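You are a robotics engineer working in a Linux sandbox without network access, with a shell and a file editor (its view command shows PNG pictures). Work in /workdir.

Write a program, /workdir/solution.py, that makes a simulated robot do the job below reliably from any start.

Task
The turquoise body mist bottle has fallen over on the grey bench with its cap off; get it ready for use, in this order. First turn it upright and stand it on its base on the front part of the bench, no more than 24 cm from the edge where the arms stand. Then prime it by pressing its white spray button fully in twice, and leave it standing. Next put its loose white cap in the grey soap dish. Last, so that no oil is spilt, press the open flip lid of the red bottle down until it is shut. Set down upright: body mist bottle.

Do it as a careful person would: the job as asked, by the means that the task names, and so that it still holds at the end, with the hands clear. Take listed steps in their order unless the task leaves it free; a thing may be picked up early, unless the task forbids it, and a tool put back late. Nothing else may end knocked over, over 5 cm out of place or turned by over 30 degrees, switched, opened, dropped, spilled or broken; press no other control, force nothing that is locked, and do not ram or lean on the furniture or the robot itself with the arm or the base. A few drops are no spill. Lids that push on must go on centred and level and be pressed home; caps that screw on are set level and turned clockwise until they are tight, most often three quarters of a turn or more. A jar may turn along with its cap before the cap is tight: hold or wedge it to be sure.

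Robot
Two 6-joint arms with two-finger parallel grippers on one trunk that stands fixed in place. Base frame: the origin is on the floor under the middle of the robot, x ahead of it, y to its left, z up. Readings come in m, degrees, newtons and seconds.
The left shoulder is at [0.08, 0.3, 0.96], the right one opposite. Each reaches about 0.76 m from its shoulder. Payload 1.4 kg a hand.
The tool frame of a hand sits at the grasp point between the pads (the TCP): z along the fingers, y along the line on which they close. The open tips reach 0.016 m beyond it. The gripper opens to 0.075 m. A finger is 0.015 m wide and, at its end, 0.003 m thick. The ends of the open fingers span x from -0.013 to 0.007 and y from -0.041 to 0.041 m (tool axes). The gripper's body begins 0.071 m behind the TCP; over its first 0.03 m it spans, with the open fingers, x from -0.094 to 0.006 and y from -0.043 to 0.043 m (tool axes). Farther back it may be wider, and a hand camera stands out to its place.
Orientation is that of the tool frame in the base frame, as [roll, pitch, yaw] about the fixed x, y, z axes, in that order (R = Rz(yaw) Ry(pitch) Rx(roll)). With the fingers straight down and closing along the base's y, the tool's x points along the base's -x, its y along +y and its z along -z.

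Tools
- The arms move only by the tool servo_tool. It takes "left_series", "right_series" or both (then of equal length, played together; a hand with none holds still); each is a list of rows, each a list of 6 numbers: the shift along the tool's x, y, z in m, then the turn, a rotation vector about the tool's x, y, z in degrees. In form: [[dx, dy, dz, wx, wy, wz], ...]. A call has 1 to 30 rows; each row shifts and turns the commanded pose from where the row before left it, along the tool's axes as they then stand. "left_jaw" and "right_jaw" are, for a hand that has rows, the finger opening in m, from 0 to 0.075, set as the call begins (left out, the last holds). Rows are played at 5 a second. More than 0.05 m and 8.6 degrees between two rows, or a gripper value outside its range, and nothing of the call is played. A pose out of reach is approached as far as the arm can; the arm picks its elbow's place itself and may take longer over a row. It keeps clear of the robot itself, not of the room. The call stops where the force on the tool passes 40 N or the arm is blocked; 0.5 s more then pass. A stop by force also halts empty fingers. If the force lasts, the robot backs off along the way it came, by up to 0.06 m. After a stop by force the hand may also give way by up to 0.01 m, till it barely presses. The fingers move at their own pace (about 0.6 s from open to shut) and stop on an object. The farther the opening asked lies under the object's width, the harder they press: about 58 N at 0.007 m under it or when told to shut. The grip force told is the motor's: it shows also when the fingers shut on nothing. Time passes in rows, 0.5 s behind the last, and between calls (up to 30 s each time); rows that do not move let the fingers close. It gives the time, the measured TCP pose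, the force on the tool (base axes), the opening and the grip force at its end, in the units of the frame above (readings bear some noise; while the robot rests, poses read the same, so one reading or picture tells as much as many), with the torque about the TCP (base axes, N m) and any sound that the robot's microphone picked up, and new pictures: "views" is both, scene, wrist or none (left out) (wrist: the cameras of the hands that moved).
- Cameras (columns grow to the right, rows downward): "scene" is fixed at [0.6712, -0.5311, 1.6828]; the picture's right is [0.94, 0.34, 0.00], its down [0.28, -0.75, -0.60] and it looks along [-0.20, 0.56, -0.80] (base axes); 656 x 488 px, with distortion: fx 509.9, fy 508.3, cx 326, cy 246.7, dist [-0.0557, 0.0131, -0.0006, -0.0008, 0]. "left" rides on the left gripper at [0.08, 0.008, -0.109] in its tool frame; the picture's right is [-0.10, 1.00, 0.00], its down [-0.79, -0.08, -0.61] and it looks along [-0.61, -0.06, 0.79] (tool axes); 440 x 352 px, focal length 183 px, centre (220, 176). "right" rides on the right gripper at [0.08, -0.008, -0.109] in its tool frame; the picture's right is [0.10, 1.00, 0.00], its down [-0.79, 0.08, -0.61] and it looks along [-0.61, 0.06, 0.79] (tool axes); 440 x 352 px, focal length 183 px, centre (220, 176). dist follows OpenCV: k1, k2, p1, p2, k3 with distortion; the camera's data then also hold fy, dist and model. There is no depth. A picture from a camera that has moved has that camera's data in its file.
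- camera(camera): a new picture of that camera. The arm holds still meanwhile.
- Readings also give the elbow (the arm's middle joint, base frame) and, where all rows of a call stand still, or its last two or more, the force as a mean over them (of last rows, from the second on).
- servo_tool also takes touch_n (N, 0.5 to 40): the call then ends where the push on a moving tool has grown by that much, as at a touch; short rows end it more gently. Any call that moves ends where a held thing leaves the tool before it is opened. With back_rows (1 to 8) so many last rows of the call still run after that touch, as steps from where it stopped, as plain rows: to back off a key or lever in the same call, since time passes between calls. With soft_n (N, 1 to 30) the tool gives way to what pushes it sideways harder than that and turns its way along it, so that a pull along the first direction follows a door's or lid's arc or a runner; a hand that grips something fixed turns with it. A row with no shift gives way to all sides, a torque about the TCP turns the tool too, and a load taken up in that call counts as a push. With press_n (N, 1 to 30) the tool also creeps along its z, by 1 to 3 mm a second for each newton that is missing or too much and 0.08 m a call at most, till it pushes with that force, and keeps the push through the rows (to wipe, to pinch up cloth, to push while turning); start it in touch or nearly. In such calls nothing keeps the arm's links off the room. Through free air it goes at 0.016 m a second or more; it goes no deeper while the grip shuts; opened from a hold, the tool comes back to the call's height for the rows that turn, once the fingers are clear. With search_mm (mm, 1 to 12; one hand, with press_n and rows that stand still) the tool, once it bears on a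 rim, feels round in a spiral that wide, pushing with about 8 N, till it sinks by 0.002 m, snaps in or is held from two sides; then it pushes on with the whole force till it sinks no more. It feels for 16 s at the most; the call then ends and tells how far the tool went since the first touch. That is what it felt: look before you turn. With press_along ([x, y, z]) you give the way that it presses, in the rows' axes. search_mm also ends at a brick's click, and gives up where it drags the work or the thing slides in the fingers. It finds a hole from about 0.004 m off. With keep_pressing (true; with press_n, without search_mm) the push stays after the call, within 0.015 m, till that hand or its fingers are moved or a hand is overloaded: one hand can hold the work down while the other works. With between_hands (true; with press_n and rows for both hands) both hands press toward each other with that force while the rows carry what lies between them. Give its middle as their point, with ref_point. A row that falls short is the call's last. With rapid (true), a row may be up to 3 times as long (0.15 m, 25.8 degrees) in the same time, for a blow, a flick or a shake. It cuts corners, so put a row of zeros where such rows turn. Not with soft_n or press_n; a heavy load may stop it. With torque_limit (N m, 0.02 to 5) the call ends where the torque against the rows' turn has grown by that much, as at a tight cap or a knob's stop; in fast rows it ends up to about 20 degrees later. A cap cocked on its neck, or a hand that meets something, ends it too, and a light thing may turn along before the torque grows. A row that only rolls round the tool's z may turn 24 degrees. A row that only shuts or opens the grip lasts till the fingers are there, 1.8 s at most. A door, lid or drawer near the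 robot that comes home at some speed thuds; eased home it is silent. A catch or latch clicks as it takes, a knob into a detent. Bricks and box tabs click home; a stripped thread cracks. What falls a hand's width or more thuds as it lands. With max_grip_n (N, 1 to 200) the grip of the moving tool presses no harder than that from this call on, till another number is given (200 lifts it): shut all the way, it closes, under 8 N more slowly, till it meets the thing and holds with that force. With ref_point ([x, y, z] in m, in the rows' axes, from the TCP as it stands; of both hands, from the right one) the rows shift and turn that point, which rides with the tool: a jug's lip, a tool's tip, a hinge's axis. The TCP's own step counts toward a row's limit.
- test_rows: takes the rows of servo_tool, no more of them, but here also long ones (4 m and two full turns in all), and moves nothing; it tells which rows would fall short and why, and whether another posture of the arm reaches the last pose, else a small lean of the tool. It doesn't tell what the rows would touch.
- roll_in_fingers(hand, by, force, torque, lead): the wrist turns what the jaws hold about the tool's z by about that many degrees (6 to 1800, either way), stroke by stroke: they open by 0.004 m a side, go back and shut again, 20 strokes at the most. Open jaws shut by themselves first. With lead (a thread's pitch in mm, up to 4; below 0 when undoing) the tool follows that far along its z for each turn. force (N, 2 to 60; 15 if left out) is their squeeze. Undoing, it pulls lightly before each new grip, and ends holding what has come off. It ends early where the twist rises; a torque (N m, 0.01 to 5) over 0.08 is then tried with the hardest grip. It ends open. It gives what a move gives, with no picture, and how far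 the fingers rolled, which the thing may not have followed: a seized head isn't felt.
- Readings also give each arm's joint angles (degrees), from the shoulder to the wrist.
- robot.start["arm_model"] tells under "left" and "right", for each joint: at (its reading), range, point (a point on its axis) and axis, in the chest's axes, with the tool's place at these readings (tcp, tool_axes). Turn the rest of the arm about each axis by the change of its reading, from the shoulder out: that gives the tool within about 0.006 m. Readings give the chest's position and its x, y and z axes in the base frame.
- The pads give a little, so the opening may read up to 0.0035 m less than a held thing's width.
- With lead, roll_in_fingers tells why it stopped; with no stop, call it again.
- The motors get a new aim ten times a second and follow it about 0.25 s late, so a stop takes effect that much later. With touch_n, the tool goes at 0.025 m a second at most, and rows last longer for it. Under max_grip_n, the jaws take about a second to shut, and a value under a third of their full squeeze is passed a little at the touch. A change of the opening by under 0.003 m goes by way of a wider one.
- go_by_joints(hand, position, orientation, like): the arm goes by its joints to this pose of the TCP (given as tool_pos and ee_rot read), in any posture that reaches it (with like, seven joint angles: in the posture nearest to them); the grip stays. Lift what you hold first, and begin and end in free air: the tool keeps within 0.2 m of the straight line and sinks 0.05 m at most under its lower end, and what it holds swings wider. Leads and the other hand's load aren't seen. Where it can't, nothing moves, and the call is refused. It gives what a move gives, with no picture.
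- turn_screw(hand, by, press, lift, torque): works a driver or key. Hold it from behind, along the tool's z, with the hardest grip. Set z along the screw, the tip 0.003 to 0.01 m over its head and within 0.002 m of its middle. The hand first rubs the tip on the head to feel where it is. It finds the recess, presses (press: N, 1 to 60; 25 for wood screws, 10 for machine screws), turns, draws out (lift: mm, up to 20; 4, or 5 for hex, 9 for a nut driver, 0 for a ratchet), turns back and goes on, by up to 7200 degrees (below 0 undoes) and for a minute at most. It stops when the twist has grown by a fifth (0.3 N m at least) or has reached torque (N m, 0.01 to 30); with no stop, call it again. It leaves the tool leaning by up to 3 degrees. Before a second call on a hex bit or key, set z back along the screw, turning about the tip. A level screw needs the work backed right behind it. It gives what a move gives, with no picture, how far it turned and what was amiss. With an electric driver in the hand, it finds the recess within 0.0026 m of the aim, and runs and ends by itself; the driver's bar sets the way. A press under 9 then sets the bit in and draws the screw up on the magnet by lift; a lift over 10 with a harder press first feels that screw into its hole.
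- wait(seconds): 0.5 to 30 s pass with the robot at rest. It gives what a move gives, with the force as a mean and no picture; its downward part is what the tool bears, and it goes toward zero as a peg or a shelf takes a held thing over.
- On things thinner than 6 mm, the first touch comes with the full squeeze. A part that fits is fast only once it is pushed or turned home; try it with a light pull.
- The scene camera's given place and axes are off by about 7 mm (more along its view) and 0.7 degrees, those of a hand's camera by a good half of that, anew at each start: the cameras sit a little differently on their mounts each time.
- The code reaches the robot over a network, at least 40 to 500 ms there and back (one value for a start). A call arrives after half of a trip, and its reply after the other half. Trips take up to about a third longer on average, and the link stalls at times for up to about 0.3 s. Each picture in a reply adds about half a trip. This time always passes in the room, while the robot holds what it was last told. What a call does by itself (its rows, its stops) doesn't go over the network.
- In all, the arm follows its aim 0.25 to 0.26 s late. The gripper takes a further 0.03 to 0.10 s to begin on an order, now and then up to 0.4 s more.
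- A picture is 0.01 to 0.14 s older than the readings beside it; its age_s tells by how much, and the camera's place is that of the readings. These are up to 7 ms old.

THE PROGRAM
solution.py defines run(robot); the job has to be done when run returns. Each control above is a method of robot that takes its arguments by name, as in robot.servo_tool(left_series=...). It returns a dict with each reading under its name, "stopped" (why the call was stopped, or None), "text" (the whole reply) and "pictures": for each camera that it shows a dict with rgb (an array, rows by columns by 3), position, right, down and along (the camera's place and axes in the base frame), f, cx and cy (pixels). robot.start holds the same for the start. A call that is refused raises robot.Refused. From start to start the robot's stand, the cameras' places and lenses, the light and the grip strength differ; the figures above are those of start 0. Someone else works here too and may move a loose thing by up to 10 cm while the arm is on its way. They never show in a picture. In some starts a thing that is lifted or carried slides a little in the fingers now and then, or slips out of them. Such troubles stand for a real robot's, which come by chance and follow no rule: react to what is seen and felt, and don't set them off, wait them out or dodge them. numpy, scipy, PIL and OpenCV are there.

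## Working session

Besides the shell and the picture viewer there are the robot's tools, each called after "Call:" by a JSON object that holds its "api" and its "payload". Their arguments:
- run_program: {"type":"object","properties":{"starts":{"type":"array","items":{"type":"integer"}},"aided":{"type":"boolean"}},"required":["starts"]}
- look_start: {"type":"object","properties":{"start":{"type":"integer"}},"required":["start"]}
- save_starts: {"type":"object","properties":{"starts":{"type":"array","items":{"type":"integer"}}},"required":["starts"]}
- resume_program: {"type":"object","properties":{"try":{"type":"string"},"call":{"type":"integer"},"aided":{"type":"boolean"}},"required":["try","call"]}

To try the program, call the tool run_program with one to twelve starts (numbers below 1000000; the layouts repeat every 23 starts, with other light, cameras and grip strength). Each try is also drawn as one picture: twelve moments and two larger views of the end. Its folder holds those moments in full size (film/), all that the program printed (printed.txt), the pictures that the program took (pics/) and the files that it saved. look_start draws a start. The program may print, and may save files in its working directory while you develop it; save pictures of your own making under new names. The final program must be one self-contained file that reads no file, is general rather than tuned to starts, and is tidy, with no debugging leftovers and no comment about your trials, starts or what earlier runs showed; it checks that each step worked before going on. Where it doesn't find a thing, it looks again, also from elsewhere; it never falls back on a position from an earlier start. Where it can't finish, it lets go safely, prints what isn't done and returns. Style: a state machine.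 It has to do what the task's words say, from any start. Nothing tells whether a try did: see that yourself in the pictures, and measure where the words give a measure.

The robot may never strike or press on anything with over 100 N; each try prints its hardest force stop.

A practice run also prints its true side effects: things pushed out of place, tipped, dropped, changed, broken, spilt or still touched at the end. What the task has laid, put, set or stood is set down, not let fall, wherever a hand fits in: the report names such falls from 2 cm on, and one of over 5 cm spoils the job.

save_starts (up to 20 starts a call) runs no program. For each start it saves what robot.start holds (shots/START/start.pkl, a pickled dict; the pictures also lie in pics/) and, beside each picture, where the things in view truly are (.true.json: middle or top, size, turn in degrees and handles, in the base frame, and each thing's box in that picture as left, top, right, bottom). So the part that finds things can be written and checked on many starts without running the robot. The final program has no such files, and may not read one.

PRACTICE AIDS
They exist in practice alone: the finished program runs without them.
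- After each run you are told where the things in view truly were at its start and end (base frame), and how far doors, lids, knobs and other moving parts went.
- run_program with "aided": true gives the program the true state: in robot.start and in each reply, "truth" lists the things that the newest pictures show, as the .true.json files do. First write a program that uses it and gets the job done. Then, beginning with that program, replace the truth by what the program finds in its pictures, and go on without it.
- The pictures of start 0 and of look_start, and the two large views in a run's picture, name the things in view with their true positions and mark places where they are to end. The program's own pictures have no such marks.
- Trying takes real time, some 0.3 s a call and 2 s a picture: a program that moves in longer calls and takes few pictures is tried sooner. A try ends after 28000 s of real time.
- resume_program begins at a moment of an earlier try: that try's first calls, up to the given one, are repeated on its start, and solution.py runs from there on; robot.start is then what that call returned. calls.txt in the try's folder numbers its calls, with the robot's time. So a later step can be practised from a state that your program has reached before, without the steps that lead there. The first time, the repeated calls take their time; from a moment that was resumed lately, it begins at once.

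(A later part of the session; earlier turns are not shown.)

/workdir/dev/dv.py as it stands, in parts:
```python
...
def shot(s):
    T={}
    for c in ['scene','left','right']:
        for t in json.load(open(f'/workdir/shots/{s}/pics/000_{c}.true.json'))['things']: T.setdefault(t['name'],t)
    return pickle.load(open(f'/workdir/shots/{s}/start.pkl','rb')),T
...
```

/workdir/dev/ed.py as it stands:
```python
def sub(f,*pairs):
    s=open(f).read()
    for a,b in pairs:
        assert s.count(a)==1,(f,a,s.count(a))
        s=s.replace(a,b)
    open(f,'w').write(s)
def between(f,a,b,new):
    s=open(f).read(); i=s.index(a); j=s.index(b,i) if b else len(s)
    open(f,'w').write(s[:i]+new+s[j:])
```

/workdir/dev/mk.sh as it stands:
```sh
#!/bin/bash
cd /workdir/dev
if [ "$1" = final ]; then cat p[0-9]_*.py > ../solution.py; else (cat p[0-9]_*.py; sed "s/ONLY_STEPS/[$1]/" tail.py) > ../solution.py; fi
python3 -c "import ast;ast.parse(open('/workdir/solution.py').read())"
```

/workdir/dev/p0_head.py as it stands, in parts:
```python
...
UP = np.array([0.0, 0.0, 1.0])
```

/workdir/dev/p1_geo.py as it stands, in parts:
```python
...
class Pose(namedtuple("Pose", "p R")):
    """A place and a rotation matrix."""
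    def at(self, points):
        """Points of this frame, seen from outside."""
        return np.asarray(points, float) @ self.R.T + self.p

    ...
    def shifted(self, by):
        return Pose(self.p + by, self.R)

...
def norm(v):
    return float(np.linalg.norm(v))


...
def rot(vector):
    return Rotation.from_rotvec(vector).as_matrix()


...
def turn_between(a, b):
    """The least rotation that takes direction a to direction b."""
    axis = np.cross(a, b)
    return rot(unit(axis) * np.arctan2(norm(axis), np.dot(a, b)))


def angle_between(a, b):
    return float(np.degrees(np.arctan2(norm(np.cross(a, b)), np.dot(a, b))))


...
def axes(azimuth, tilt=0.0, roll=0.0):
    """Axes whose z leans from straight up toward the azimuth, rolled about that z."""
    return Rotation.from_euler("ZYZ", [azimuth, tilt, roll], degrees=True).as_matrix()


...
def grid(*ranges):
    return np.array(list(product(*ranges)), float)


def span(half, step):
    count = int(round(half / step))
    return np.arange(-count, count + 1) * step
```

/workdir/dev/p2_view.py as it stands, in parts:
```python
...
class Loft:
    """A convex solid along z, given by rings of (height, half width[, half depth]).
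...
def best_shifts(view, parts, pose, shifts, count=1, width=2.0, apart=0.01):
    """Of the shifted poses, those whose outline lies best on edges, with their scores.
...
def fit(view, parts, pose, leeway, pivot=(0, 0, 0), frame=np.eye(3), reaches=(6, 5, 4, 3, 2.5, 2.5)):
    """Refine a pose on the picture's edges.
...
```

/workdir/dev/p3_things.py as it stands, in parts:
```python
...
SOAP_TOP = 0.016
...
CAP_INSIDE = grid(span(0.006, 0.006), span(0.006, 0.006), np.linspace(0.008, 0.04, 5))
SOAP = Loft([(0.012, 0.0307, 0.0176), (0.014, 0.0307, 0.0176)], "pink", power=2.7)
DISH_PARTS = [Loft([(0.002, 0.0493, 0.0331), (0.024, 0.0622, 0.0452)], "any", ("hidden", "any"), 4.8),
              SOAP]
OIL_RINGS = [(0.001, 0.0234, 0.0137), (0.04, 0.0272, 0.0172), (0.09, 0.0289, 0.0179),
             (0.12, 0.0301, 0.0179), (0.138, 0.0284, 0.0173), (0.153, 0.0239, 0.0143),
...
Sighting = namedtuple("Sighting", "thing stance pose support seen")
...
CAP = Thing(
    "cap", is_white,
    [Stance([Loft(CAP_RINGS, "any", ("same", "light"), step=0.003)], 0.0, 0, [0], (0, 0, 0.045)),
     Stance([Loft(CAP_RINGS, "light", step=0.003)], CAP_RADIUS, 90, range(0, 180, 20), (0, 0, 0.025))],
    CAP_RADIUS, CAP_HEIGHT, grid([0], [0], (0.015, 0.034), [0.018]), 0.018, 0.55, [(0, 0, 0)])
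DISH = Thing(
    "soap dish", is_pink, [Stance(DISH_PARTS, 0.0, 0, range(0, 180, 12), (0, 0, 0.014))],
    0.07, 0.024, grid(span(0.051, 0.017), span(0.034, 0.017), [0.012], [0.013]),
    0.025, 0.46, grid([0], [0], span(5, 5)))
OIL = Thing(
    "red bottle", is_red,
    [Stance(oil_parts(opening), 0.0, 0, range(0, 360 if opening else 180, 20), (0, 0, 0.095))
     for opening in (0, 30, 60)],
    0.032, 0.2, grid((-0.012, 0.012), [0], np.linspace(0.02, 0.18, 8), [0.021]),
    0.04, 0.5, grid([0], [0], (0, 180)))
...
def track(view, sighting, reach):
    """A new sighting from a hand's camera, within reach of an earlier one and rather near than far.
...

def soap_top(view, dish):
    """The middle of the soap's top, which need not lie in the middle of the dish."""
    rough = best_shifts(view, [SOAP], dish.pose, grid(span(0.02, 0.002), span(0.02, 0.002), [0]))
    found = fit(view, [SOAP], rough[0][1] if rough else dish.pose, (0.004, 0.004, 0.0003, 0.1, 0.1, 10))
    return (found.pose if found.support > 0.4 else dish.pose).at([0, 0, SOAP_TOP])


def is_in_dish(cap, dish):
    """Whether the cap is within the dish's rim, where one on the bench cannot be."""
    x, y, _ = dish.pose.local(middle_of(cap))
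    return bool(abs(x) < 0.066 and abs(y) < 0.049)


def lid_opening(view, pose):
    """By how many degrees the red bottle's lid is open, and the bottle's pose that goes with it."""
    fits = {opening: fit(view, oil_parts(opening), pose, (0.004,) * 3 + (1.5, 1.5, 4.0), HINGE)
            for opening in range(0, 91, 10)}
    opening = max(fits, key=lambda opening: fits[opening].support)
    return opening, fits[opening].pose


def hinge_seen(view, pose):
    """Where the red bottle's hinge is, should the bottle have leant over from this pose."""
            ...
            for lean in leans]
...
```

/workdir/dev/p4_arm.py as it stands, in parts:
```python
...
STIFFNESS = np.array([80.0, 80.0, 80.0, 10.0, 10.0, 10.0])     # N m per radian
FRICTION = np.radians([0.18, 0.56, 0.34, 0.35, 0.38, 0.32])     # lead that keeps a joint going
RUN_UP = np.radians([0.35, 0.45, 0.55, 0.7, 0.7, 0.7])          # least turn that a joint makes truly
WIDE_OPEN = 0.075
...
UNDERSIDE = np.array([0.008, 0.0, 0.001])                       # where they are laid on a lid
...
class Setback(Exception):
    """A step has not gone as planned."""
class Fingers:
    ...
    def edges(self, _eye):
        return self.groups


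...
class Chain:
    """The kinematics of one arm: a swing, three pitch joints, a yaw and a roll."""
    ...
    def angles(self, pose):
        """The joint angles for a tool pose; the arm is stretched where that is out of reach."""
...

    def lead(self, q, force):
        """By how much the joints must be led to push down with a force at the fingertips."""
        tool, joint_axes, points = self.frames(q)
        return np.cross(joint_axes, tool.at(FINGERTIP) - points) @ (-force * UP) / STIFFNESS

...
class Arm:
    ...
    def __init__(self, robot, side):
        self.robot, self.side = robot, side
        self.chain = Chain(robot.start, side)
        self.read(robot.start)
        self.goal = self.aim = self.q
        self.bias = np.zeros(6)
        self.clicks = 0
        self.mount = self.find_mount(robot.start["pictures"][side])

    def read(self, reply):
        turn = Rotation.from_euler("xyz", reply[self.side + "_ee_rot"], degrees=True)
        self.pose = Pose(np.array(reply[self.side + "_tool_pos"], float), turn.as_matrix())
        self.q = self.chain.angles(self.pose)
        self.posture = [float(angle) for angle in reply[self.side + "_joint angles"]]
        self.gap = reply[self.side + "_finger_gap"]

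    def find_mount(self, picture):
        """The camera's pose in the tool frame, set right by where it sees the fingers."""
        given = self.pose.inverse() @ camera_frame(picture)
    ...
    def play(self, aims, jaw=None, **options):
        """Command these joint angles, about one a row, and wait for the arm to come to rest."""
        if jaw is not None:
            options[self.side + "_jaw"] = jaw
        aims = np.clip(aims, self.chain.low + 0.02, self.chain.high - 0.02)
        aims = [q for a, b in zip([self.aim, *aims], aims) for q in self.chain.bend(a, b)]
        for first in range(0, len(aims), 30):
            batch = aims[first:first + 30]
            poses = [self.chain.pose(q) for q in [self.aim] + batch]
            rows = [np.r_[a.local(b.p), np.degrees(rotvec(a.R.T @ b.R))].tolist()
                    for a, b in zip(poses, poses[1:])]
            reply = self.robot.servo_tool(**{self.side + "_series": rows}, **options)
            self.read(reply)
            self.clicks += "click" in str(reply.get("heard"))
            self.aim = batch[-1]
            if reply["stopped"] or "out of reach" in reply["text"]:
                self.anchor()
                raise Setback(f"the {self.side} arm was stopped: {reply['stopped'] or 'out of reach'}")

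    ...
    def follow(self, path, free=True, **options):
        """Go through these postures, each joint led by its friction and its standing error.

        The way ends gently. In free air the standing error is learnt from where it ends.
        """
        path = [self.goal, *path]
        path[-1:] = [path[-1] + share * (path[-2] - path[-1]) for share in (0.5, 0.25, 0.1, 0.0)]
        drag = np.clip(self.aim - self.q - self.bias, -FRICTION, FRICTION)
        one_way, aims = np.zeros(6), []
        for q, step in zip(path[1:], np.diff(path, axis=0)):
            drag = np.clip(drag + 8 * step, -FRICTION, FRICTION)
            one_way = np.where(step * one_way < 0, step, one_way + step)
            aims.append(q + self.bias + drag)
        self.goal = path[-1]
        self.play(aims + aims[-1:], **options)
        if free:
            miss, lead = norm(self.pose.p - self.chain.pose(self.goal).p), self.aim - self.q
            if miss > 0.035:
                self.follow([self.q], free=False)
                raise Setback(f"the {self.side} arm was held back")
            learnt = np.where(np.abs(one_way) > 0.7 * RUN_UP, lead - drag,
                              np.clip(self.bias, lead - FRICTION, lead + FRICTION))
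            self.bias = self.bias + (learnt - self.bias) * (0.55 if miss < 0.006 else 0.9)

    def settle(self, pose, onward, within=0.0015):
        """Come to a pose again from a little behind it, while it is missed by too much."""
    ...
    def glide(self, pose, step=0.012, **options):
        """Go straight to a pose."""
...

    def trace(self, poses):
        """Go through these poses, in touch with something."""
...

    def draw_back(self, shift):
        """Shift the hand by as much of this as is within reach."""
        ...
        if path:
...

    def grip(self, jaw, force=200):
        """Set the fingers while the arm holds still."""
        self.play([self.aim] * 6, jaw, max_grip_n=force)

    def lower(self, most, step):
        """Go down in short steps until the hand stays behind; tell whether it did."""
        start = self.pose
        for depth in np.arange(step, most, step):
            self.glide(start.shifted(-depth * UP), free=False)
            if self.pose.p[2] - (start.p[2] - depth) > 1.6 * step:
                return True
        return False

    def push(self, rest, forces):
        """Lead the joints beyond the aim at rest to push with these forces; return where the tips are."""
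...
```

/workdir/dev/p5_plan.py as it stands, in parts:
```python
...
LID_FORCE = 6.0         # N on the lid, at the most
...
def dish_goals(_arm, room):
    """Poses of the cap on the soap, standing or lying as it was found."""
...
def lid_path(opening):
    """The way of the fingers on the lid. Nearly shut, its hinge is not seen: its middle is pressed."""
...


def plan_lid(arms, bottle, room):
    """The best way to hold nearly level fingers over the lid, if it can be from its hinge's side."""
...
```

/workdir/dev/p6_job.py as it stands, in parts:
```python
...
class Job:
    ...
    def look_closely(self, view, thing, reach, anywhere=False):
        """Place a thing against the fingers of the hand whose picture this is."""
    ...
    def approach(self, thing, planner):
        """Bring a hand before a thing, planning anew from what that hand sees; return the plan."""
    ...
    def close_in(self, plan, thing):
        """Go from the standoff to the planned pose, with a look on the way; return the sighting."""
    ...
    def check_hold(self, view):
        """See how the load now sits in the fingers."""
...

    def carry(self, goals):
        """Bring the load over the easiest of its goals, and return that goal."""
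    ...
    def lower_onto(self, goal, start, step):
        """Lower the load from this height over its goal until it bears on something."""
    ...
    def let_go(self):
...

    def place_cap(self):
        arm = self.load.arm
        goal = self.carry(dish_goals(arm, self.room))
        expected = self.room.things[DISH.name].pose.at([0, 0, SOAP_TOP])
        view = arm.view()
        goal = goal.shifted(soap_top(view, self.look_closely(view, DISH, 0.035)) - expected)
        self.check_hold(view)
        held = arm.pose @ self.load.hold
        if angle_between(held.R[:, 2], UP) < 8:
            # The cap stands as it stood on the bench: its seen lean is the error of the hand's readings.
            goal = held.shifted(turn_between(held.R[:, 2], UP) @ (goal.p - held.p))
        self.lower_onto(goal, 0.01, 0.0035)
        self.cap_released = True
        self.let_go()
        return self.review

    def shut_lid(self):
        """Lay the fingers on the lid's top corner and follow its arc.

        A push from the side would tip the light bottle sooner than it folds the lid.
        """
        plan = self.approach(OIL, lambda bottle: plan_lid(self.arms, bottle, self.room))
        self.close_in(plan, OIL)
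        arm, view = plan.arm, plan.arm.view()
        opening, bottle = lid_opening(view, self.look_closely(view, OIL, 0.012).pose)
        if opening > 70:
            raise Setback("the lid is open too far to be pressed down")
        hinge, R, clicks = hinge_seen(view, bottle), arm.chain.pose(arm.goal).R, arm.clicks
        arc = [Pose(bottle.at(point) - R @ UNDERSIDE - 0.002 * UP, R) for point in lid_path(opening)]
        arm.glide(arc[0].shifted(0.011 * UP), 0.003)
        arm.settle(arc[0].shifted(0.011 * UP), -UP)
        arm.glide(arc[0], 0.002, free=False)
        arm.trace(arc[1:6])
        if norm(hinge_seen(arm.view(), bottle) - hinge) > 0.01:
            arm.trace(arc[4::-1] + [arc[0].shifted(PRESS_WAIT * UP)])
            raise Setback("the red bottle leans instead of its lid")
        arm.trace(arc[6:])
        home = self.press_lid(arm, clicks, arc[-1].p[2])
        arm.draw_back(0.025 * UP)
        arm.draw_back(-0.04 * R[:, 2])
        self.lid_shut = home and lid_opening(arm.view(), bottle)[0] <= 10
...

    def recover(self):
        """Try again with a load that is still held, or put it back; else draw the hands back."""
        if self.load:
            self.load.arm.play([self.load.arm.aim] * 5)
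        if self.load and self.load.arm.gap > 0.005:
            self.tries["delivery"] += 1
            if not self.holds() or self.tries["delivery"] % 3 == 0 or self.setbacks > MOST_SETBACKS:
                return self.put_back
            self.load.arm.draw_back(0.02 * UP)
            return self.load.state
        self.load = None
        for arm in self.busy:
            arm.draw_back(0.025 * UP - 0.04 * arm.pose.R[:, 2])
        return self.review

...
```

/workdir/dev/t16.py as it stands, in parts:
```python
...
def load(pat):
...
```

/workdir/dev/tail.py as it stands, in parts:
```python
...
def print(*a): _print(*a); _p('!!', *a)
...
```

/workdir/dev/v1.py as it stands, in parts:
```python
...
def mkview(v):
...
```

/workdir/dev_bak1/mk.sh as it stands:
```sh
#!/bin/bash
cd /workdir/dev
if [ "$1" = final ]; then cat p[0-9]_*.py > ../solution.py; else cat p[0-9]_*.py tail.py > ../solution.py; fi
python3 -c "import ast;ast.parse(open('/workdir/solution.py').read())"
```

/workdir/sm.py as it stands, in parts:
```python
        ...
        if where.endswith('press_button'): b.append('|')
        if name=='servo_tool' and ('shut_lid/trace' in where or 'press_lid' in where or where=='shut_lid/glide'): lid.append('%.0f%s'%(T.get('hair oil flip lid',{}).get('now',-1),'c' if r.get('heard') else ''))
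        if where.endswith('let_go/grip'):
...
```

```bash
cd /workdir; cp -r dev dev_bak2; cd dev; cat > e10.py <<'E'
from ed import *
sub('p4_arm.py',
('''FRICTION = np.radians([0.18, 0.56, 0.34, 0.35, 0.38, 0.32])     # lead that keeps a joint going
''','''FRICTION = np.radians([0.3, 0.21, 0.37, 0.33, 0.25, 0.3])       # lead that keeps a joint going
LOADED = np.radians([0.0, 0.9, 0.0, 0.0, 0.0, 0.0])             # more of it for each metre of reach
BACKLASH = np.radians(0.14)                                     # of the swing, to either side
'''),
('''    def lead(self, q, force):
''','''    def friction(self, q):
        return FRICTION + LOADED * norm((self.pose(q).p - self.point[1])[:2])

    def lead(self, q, force):
'''),
('''        self.read(robot.start)
        self.goal = self.aim = self.q
        self.bias = np.zeros(6)
''','''        self.swing = np.radians(robot.start[side + "_joint angles"][0])
        self.read(robot.start)
        self.goal = self.aim = self.q
        self.bias, self.samples = np.zeros(6), 0
'''),
('''    def read(self, reply):
        turn = Rotation.from_euler("xyz", reply[self.side + "_ee_rot"], degrees=True)
        self.pose = Pose(np.array(reply[self.side + "_tool_pos"], float), turn.as_matrix())
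        self.q = self.chain.angles(self.pose)
''','''    def read(self, reply):
        """Take the readings in; the arm trails the motor of its swing by the backlash."""
        turn = Rotation.from_euler("xyz", reply[self.side + "_ee_rot"], degrees=True)
        pose = Pose(np.array(reply[self.side + "_tool_pos"], float), turn.as_matrix())
        motor, base = self.chain.angles(pose)[0], self.chain.point[0]
        self.swing = np.clip(self.swing, motor - BACKLASH, motor + BACKLASH)
        self.pose = Pose(base, rot((self.swing - motor) * self.chain.axis[0])) @ pose.shifted(-base)
        self.q = self.chain.angles(self.pose)
'''),
('''            self.read(reply)
            self.clicks''','''            for swing in (np.array(batch) - self.bias)[:, 0]:
                self.swing = np.clip(self.swing, swing - 1.2 * FRICTION[0], swing + 1.2 * FRICTION[0])
            self.read(reply)
            self.clicks'''),
('''        drag = np.clip(self.aim - self.q - self.bias, -FRICTION, FRICTION)
''','''        friction = self.chain.friction(path[-1])
        drag = np.clip(self.aim - self.q - self.bias, -friction, friction)
'''),
('''np.clip(drag + 8 * step, -FRICTION, FRICTION)''','''np.clip(drag + 8 * step, -friction, friction)'''),
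('''                              np.clip(self.bias, lead - FRICTION, lead + FRICTION))
            self.bias = self.bias + (learnt - self.bias) * (0.55 if miss < 0.006 else 0.9)
''','''                              np.clip(self.bias, lead - friction, lead + friction))
            self.samples = self.samples + 1 if miss < 0.014 else 1
            self.bias = self.bias + (learnt - self.bias) * np.clip(1.5 / self.samples, 0.3, 0.95)
'''),
('''        """Set the fingers while the arm holds still."""
''','''        """Set the fingers while the arm holds still; its standing error is then learnt anew."""
        self.samples = 0
'''),
('''    def lower(self, most, step):
''','''    def relax(self):
        """Stop pressing on what the hand has met."""
        self.goal = self.q
        self.play([self.q + self.bias] * 2)

    def lower(self, most, step):
'''))
sub('p3_things.py',
('''SOAP = Loft([(0.012, 0.0307, 0.0176), (0.014, 0.0307, 0.0176)], "pink", power=2.7)
DISH_PARTS = [Loft([(0.002, 0.0493, 0.0331), (0.024, 0.0622, 0.0452)], "any", ("hidden", "any"), 4.8),
              SOAP]
''','''SOAP = Loft([(0.012, 0.031, 0.0173), (0.0135, 0.031, 0.0173)], "pink", power=2.55,
            pose=Pose(np.zeros(3), axes(6)))
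DISH_RINGS = [(0.002, 0.0493, 0.0331), (0.024, 0.0625, 0.0446)]
DISH_PARTS = [Loft(DISH_RINGS, "any", ("hidden", "any"), 5.0), SOAP]
# From near by, the rim shows as a light band with two edges.
DISH_NEAR = [Loft(DISH_RINGS, "any", ("hidden", "light"), 5.0), SOAP,
             Loft([(0.023, 0.0602, 0.0423), (0.024, 0.0602, 0.0423)], "dark", ("hidden", "dark"), 5.0)]
'''))
between('p3_things.py','def soap_top(','def is_in_dish','''def soap_top(view, dish):
    """The middle of the soap's top, which may have slid in the dish, with the dish's axes."""
    starts = best_shifts(view, DISH_NEAR, dish.pose, grid(*[span(0.008, 0.002)] * 3), 5, 1.5, 0.003)
    fits = [fit(view, DISH_NEAR, pose, (0.01,) * 3 + (3.0, 3.0, 8.0), reaches=(4, 3, 2.5, 2, 2))
            for _, pose in [(0.0, dish.pose)] + starts]
    pose = max(fits, key=lambda found: found.support).pose
    starts = best_shifts(view, [SOAP], pose, grid(span(0.02, 0.002), span(0.02, 0.002), [0]) @ pose.R.T)
    soap = fit(view, [SOAP], starts[0][1] if starts else pose, (0.004, 0.004, 0.0001, 0.01, 0.01, 10.0),
               frame=pose.R)
    return Pose((soap.pose if soap.support > 0.4 else pose).at(SOAP_TOP * UP), pose.R)


''')
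between('p6_job.py','    def place_cap(self):','    def recover(self):','''    def place_cap(self):
        """Set the cap on the very middle of the rounded soap."""
        arm = self.load.arm
        goal = self.carry(dish_goals(arm, self.room))
        offset = goal.p - self.room.things[DISH.name].pose.at(SOAP_TOP * UP)
        view = arm.view()
        soap = soap_top(view, self.look_closely(view, DISH, 0.035))
        self.check_hold(view)
        held = arm.pose @ self.load.hold
        # The dish is level: the lean that it is seen with is the error of the hand's readings.
        way = turn_between(soap.R[:, 2], UP) @ (soap.p - held.p) + offset
        swung = angle_between(held.R[:, 2], goal.R[:, 2]) > 8
        self.lower_onto(Pose(held.p + way, goal.R if swung else held.R), 0.01, 0.0035)
        arm.relax()
        self.cap_released = True
        self.let_go()
        return self.review

    def shut_lid(self):
        plan = self.approach(OIL, lambda bottle: plan_lid(self.arms, bottle, self.room))
        self.close_in(plan, OIL)
        arm, view, clicks = plan.arm, plan.arm.view(), plan.arm.clicks
        opening, bottle = lid_opening(view, self.look_closely(view, OIL, 0.012).pose)
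        if opening > 70:
            raise Setback("the lid is open too far to be pressed down")
        R = arm.chain.pose(arm.goal).R
        arc = [Pose(bottle.at(point) - R @ UNDERSIDE, R) for point in lid_path(opening)]
        self.fold_lid(arm, arc, bottle, hinge_seen(view, bottle))
        home = self.press_lid(arm, clicks, arc[-1].p[2])
        arm.draw_back(0.025 * UP)
        arm.draw_back(-0.04 * R[:, 2])
        self.lid_shut = home and lid_opening(arm.view(), bottle)[0] <= 10
        return self.review

    @staticmethod
    def fold_lid(arm, arc, bottle, hinge):
        """Lay the fingers on the lid's top corner and follow its arc in short stages.

        A push from the side would tip the light bottle sooner than it folds the lid. So after each
        stage the fingers shift against any lean of the bottle, and press more if they stay behind.
        """
        arm.glide(arc[0].shifted(0.011 * UP), 0.003)
        arm.settle(arc[0].shifted(0.011 * UP), -UP)
        arm.glide(arc[0].shifted(0.001 * UP), 0.002, free=False)
        clicks, across, shift = arm.clicks, bottle.R[:, 1], -0.003 * UP
        for stage in [arc[k:k + 2] for k in range(1, len(arc), 2)] + 2 * [arc[-1:]]:
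            arm.trace([pose.shifted(shift) for pose in stage])
            if arm.clicks > clicks:
                return
            lean = (hinge_seen(arm.view(), bottle) - hinge) @ across
            if abs(lean) > 0.016:
                arm.glide(arm.pose.shifted(-lean * across), 0.003, free=False)
                raise Setback("the red bottle leans instead of its lid")
            behind = arm.pose.p[2] - stage[-1].p[2]
            shift = shift - (lean - np.clip(lean, -0.002, 0.002)) * across
            shift = shift - np.clip(0.7 * behind, -0.002, 0.004) * UP

    @staticmethod
    def press_lid(arm, clicks, height):
        """Press on the lid until it has clicked or bears the whole force; tell whether it did."""
        rest, force, home = arm.aim, 0.0, False
        while not home and arm.pose.p[2] > height - 0.01:
            arm.push(rest, force + np.array([0.25, 0.5, 0.75]))
            force += 0.75
            home = arm.clicks > clicks or force >= LID_FORCE
        arm.push(rest, np.linspace(force, 0.0, 5)[1:])
        return home

''')
E
python3 e10.py; cat > t14.py <<'E'
from v1 import *
H=[]
for d in sorted(glob.glob('../runs/02[0-9]_*')):
    L,V,st,P=pickle.load(open(d+'/log.pkl','rb'))
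    vs=[v for v in V if v['tag']=='track' and v['thing']==DISH.name]
    if vs: H.append((vs[-1],[x for x in V if x['tag']=='held' and x['thing']==CAP.name][-1]))
rng=np.random.default_rng(0); res=[]
for v,h in H:
  for rep in range(3):
    b=Pose(*v['before']).shifted(rng.normal(0,.007,3)*(rep>0)); w=mkview(v)
    s=track(w,Sighting(DISH,DISH.stances[0],b,0,0),.035); T=v['truth']; soap=soap_top(w,s)
    c=Pose(*h['pose']).at([0,0,.0245]); rel=turn_between(soap.R[:,2],UP)@(c-soap.p)
    res.append((rel-(np.array(T['spray cap']['centre'])-np.r_[T['soap sliver']['centre'][:2],.866]))*1000)
res=np.array(res); print(res[::3].round(1),'mean',res.mean(0).round(1),'sd',res.std(0).round(1),'max',np.abs(res).max(0).round(1))
for s in (0,1,2):
    st,T=shot(s)
    for side in ('left','right'):
        ch=Chain(st,side); p=Pose(np.array(st[side+'_tool_pos']),Rotation.from_euler('xyz',st[side+'_ee_rot'],degrees=True).as_matrix()); print(np.degrees(ch.angles(p)[0]).round(2),st[side+'_joint angles'][0],ch.point[:2].round(3).tolist())
E
python3 t14.py
```

```text
[[-0.5  0.4  0.7]
 [ 1.9 -0.1 -0.1]
 [ 1.4 -0.4  0.3]
 [ 1.5  1.   0.3]
 [-1.6 -0.5  1.1]
 [-0.3 -1.   0.4]
 [ 0.8 -1.1  0.3]
 [ 0.7  0.7 -1. ]
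 [-0.9 -1.2  0.1]] mean [ 0.4 -0.2  0.2] sd [1.3 0.8 0.5] max [3.  1.4 1.1]
0.27 0.3 [[0.06, 0.3, 0.919], [0.08, 0.3, 0.96]]
0.27 0.3 [[0.06, -0.3, 0.919], [0.08, -0.3, 0.96]]
-0.17 -0.2 [[0.06, 0.3, 0.919], [0.08, 0.3, 0.96]]
0.19 0.2 [[0.06, -0.3, 0.919], [0.08, -0.3, 0.96]]
-0.2 -0.2 [[0.06, 0.3, 0.919], [0.08, 0.3, 0.96]]
-0.38 -0.3 [[0.06, -0.3, 0.919], [0.08, -0.3, 0.96]]
```

```bash
cd /workdir; sed -i "s/('shut_lid\/trace' in where or 'press_lid' in where or where=='shut_lid\/glide')/('fold_lid' in where or 'press_lid' in where)/; s/lid.append('%.0f%s'%(T.get('hair oil flip lid',{}).get('now',-1),/lid.append('%.0f%s%s'%(T.get('hair oil flip lid',{}).get('now',-1),'^'*R.get('tilt',0),/" sm.py; dev/mk.sh
```

```text
(no output)
```

Call:
{"api": "run_program", "payload": {"starts": [8,9,12,14,16,19], "aided": true}}

```text
start 8: the program ran to its end; ended at 243 s after 111 calls; force stops 0; side effects: none; picture: runs/023_start8/film.png
truly, at the start (base frame, m): body mist bottle middle [0.549, 0.23, 0.872], turned -90.0 degrees; bench front top [0.598, 0.0, 0.85], turned -180.0 degrees; body mist spray button middle [0.456, 0.23, 0.872], slid to -0.0 (shut 0.0, open 0.005); spray cap middle [0.57, -0.11, 0.874], turned -180.0 degrees; soap dish middle [0.67, -0.2, 0.862], turned -180.0 degrees; hair oil flip lid middle [0.67, 0.003, 1.031], turned to 60.0 degrees (shut 0.0, open 150.0); soap sliver middle [0.67, -0.2, 0.863], turned -174.0 degrees; hair oil bottle middle [0.67, -0.01, 0.932], turned 0.0 degrees; top bench drawer middle [0.727, 0.502, 0.729], slid to -0.0 (shut 0.0, open 0.475)
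truly, at the end (base frame, m): body mist bottle middle [0.547, 0.267, 0.931], turned 12.0 degrees; bench front top [0.598, 0.0, 0.85], turned -180.0 degrees; body mist spray button middle [0.547, 0.267, 1.024], slid to -0.0 (shut 0.0, open 0.005); spray cap middle [0.676, -0.205, 0.89], turned 168.0 degrees; soap dish middle [0.67, -0.2, 0.862], turned 180.0 degrees; hair oil flip lid middle [0.67, -0.011, 1.02], turned to -0.0 degrees (shut 0.0, open 150.0); soap sliver middle [0.675, -0.199, 0.863], turned -174.0 degrees
truly, parts that move: body mist spray button slides from 0 (shut) to 5 (open) mm: -0 at the start, -0 to 5 on the way, -0 at the end; hair oil flip lid turns from 0 (shut) to 150 (open) degrees: 60 at the start, -0 to 60 on the way, -0 at the end; top bench drawer slides from 0 (shut) to 475 (open) mm: -0 at the start, -0 to -0 on the way, -0 at the end; second bench drawer slides from 0 (shut) to 475 (open) mm: 0 at the start, 0 to 0 on the way, 0 at the end; conditioner pump slides from 0 (shut) to 14 (open) mm: -0 at the start, -0 to -0 on the way, -0 at the end; left bench cupboard door turns from 0 (shut) to 108 (open) degrees: 0 at the start, 0 to 0 on the way, 0 at the end
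The job is done.

start 9: the program ran to its end; ended at 228 s after 108 calls; force stops 0; side effects: none; picture: runs/023_start9/film.png
truly, at the start (base frame, m): body mist bottle middle [0.549, 0.18, 0.872], turned -90.0 degrees; bench front top [0.598, -0.05, 0.85], turned -180.0 degrees; body mist spray button middle [0.456, 0.18, 0.872], slid to -0.0 (shut 0.0, open 0.005); spray cap middle [0.57, -0.16, 0.874], turned -180.0 degrees; soap dish middle [0.67, -0.25, 0.862], turned -180.0 degrees; hair oil flip lid middle [0.67, -0.047, 1.031], turned to 60.0 degrees (shut 0.0, open 150.0); soap sliver middle [0.67, -0.25, 0.863], turned -174.0 degrees; hair oil bottle middle [0.67, -0.06, 0.932], turned 0.0 degrees; top bench drawer middle [0.727, 0.452, 0.729], slid to -0.0 (shut 0.0, open 0.475); rolled towel middle [0.619, -0.385, 0.513], turned -87.0 degrees
truly, at the end (base frame, m): body mist bottle middle [0.543, 0.268, 0.931], turned 11.0 degrees; bench front top [0.598, -0.05, 0.85], turned -180.0 degrees; body mist spray button middle [0.543, 0.268, 1.024], slid to -0.0 (shut 0.0, open 0.005); spray cap middle [0.674, -0.252, 0.89], turned -179.0 degrees; soap dish middle [0.67, -0.25, 0.862], turned 180.0 degrees; hair oil flip lid middle [0.67, -0.06, 1.02], turned to -0.0 degrees (shut 0.0, open 150.0); soap sliver middle [0.673, -0.249, 0.863], turned -174.0 degrees; hair oil bottle middle [0.67, -0.06, 0.932], turned 0.0 degrees
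truly, parts that move: body mist spray button slides from 0 (shut) to 5 (open) mm: -0 at the start, -0 to 5 on the way, -0 at the end; hair oil flip lid turns from 0 (shut) to 150 (open) degrees: 60 at the start, -0 to 60 on the way, -0 at the end; top bench drawer slides from 0 (shut) to 475 (open) mm: -0 at the start, -0 to -0 on the way, -0 at the end; second bench drawer slides from 0 (shut) to 475 (open) mm: 0 at the start, 0 to 0 on the way, 0 at the end; conditioner pump slides from 0 (shut) to 14 (open) mm: -0 at the start, -0 to -0 on the way, -0 at the end
The job is done.

start 12: the program ran to its end; ended at 230 s after 102 calls; force stops 0; side effects: none; picture: runs/023_start12/film.png
truly, at the start (base frame, m): body mist bottle middle [0.549, 0.18, 0.872], turned -90.0 degrees; bench front top [0.598, -0.05, 0.85], turned -180.0 degrees; body mist spray button middle [0.456, 0.18, 0.872], slid to -0.0 (shut 0.0, open 0.005); spray cap middle [0.57, -0.16, 0.874], turned -180.0 degrees; soap dish middle [0.67, -0.25, 0.862], turned -180.0 degrees; hair oil flip lid middle [0.67, -0.047, 1.031], turned to 60.0 degrees (shut 0.0, open 150.0); soap sliver middle [0.67, -0.25, 0.863], turned -174.0 degrees; hair oil bottle middle [0.67, -0.06, 0.932], turned 0.0 degrees; top bench drawer middle [0.727, 0.452, 0.729], slid to -0.0 (shut 0.0, open 0.475); rolled towel middle [0.619, -0.385, 0.513], turned -87.0 degrees
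truly, at the end (base frame, m): body mist bottle middle [0.541, 0.277, 0.931], turned 11.0 degrees; bench front top [0.598, -0.05, 0.85], turned -180.0 degrees; body mist spray button middle [0.541, 0.277, 1.024], slid to -0.0 (shut 0.0, open 0.005); spray cap middle [0.677, -0.25, 0.89], turned -178.0 degrees; soap dish middle [0.67, -0.25, 0.862], turned -180.0 degrees; hair oil flip lid middle [0.67, -0.06, 1.02], turned to -0.0 degrees (shut 0.0, open 150.0); soap sliver middle [0.674, -0.249, 0.863], turned -174.0 degrees; hair oil bottle middle [0.67, -0.06, 0.932], turned 0.0 degrees
truly, parts that move: body mist spray button slides from 0 (shut) to 5 (open) mm: -0 at the start, -0 to 5 on the way, -0 at the end; hair oil flip lid turns from 0 (shut) to 150 (open) degrees: 60 at the start, -0 to 60 on the way, -0 at the end; top bench drawer slides from 0 (shut) to 475 (open) mm: -0 at the start, -0 to -0 on the way, -0 at the end; second bench drawer slides from 0 (shut) to 475 (open) mm: 0 at the start, 0 to 0 on the way, 0 at the end; conditioner pump slides from 0 (shut) to 14 (open) mm: -0 at the start, -0 to -0 on the way, -0 at the end
The job is done.

start 14: the program ran to its end; ended at 259 s after 108 calls; force stops 0; side effects: none; picture: runs/023_start14/film.png
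truly, at the start (base frame, m): body mist bottle middle [0.549, 0.23, 0.872], turned -90.0 degrees; bench front top [0.598, 0.0, 0.85], turned -180.0 degrees; body mist spray button middle [0.456, 0.23, 0.872], slid to -0.0 (shut 0.0, open 0.005); spray cap middle [0.57, -0.11, 0.874], turned -180.0 degrees; soap dish middle [0.67, -0.2, 0.862], turned -180.0 degrees; hair oil flip lid middle [0.67, 0.003, 1.031], turned to 60.0 degrees (shut 0.0, open 150.0); soap sliver middle [0.67, -0.2, 0.863], turned -174.0 degrees; hair oil bottle middle [0.67, -0.01, 0.932], turned 0.0 degrees; top bench drawer middle [0.727, 0.502, 0.729], slid to -0.0 (shut 0.0, open 0.475)
truly, at the end (base frame, m): body mist bottle middle [0.544, 0.271, 0.931], turned 13.0 degrees; bench front top [0.598, 0.0, 0.85], turned -180.0 degrees; body mist spray button middle [0.544, 0.271, 1.024], slid to -0.0 (shut 0.0, open 0.005); spray cap middle [0.675, -0.2, 0.89], turned 177.0 degrees; soap dish middle [0.67, -0.2, 0.862], turned 180.0 degrees; hair oil flip lid middle [0.67, -0.01, 1.02], turned to -0.0 degrees (shut 0.0, open 150.0); soap sliver middle [0.675, -0.199, 0.863], turned -174.0 degrees
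truly, parts that move: body mist spray button slides from 0 (shut) to 5 (open) mm: -0 at the start, -0 to 5 on the way, -0 at the end; hair oil flip lid turns from 0 (shut) to 150 (open) degrees: 60 at the start, -0 to 60 on the way, -0 at the end; top bench drawer slides from 0 (shut) to 475 (open) mm: -0 at the start, -0 to -0 on the way, -0 at the end; second bench drawer slides from 0 (shut) to 475 (open) mm: 0 at the start, 0 to 0 on the way, 0 at the end; conditioner pump slides from 0 (shut) to 14 (open) mm: -0 at the start, -0 to -0 on the way, -0 at the end
The job is done.

start 16: the program ran to its end; ended at 476 s after 229 calls; force stops 0; side effects: none; picture: runs/023_start16/film.png
truly, at the start (base frame, m): body mist bottle middle [0.599, 0.23, 0.872], turned -90.0 degrees; bench front top [0.648, 0.0, 0.85], turned -180.0 degrees; body mist spray button middle [0.506, 0.23, 0.872], slid to -0.0 (shut 0.0, open 0.005); spray cap middle [0.62, -0.11, 0.874], turned -180.0 degrees; soap dish middle [0.72, -0.2, 0.862], turned -180.0 degrees; hair oil flip lid middle [0.72, 0.003, 1.031], turned to 60.0 degrees (shut 0.0, open 150.0); soap sliver middle [0.72, -0.2, 0.863], turned -174.0 degrees; hair oil bottle middle [0.72, -0.01, 0.932], turned 0.0 degrees
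truly, at the end (base frame, m): body mist bottle middle [0.593, 0.337, 0.931], turned 20.0 degrees; bench front top [0.648, 0.0, 0.85], turned -180.0 degrees; body mist spray button middle [0.593, 0.337, 1.024], slid to -0.0 (shut 0.0, open 0.005); spray cap middle [0.729, -0.196, 0.89], turned -180.0 degrees; soap dish middle [0.72, -0.2, 0.862], turned -180.0 degrees; hair oil flip lid middle [0.72, -0.01, 1.02], turned to -0.0 degrees (shut 0.0, open 150.0); soap sliver middle [0.723, -0.199, 0.863], turned -174.0 degrees
truly, parts that move: body mist spray button slides from 0 (shut) to 5 (open) mm: -0 at the start, -0 to 5 on the way, -0 at the end; hair oil flip lid turns from 0 (shut) to 150 (open) degrees: 60 at the start, -0 to 60 on the way, -0 at the end; top bench drawer slides from 0 (shut) to 475 (open) mm: -0 at the start, -0 to -0 on the way, -0 at the end; second bench drawer slides from 0 (shut) to 475 (open) mm: 0 at the start, 0 to 0 on the way, 0 at the end; conditioner pump slides from 0 (shut) to 14 (open) mm: -0 at the start, -0 to -0 on the way, -0 at the end
pick_cap: no hand can take the cap to its place
pick_cap: no hand can take the cap to its place
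pick_cap: no hand can take the cap to its place
pick_cap: no hand can take the cap to its place
pick_cap: no hand can take the cap to its place
shut_lid: the red bottle is not where it was seen
pick_cap: no hand can take the cap to its place
The job is done.

start 19: the program ran to its end; ended at 292 s after 119 calls; force stops 0; side effects: none; picture: runs/023_start19/film.png
truly, at the start (base frame, m): body mist bottle middle [0.599, 0.23, 0.872], turned -90.0 degrees; bench front top [0.648, 0.0, 0.85], turned -180.0 degrees; body mist spray button middle [0.506, 0.23, 0.872], slid to -0.0 (shut 0.0, open 0.005); spray cap middle [0.62, -0.11, 0.874], turned -180.0 degrees; soap dish middle [0.72, -0.2, 0.862], turned -180.0 degrees; hair oil flip lid middle [0.72, 0.003, 1.031], turned to 60.0 degrees (shut 0.0, open 150.0); soap sliver middle [0.72, -0.2, 0.863], turned -174.0 degrees; hair oil bottle middle [0.72, -0.01, 0.932], turned 0.0 degrees
truly, at the end (base frame, m): body mist bottle middle [0.59, 0.274, 0.931], turned -41.0 degrees; bench front top [0.648, 0.0, 0.85], turned -180.0 degrees; body mist spray button middle [0.59, 0.274, 1.024], slid to -0.0 (shut 0.0, open 0.005); spray cap middle [0.724, -0.202, 0.89], turned 175.0 degrees; soap dish middle [0.72, -0.2, 0.862], turned 180.0 degrees; hair oil flip lid middle [0.72, -0.01, 1.02], turned to -0.0 degrees (shut 0.0, open 150.0); soap sliver middle [0.723, -0.199, 0.863], turned -174.0 degrees
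truly, parts that move: body mist spray button slides from 0 (shut) to 5 (open) mm: -0 at the start, -0 to 5 on the way, -0 at the end; hair oil flip lid turns from 0 (shut) to 150 (open) degrees: 60 at the start, -0 to 60 on the way, -0 at the end; top bench drawer slides from 0 (shut) to 475 (open) mm: -0 at the start, -0 to -0 on the way, -0 at the end; second bench drawer slides from 0 (shut) to 475 (open) mm: 0 at the start, 0 to 0 on the way, 0 at the end; conditioner pump slides from 0 (shut) to 14 (open) mm: -0 at the start, -0 to -0 on the way, -0 at the end; left bench cupboard door turns from 0 (shut) to 108 (open) degrees: 0 at the start, 0 to 0 on the way, 0 at the end
pick_mist: no hand can take the body mist bottle to its place
The job is done.
```

```bash
cd /workdir; python3 sm.py 023
```

```text
023_start12 body  rel t2->t0 d[2, 1, 0]; spray rel t1->t1 d[2, 0, 0] | cap-dish [7, 0, 28] | btn 1.3 2.8c 5.0 | 0.5 3.2c 5.0 | mt 0 | lid 60 58 42^ 39 31 20 -0c -0 -0 rt 1 | minsup 0.61
023_start14 body  rel t2->t0 d[-1, -3, -1]; spray rel t3->t3 d[0, 0, 0] | cap-dish [5, 0, 28] | btn 0.0 3.2c 5.0 | 0.6 3.1c 5.0 | mt 1 | lid 60 60 53 46 36^ -0c -0 -0 rt 1 | minsup 0.51
023_start16 body  rel t4->t0 d[5, 3, -1]; spray rel t2->t4 d[4, 2, -2] | cap-dish [9, 4, 28] | btn 0.1 3.7c 5.0 | -0.0 2.6c 5.0 | mt 2 | lid 56 55 32^ 23 -0c -0 -0 rt 1 | minsup 0.55
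023_start19 body  rel t1->t0 d[1, 1, 0]; spray rel t2->t4 d[1, -2, 0] | cap-dish [4, -2, 28] | btn -0.0 2.6c 5.0 | 0.7 3.2c 4.9 | mt 2 | lid 60 60 60 60 59 51 45 41 37 -0c -0 -0 rt 0 | minsup 0.20
023_start8 body  rel t1->t0 d[1, 2, 0]; spray rel t2->t10 d[2, -3, 0] | cap-dish [6, -5, 28] | btn 0.3 2.8c 5.0 | 0.1 2.5 3.9c 5.0 | mt 2 | lid 60 60 60 31 31 31 23^ 16 -0c -0 -0 rt 1 | minsup 0.51
023_start9 body  rel t5->t0 d[7, 3, -1]; spray rel t1->t4 d[0, -1, 0] | cap-dish [4, -2, 28] | btn 0.2 2.5c 5.0 | 0.5 2.7c 5.0 | mt 1 | lid 60 60 60 59 58 51 41 36 31 -0c -0 -0 rt 0 | minsup 0.49
```

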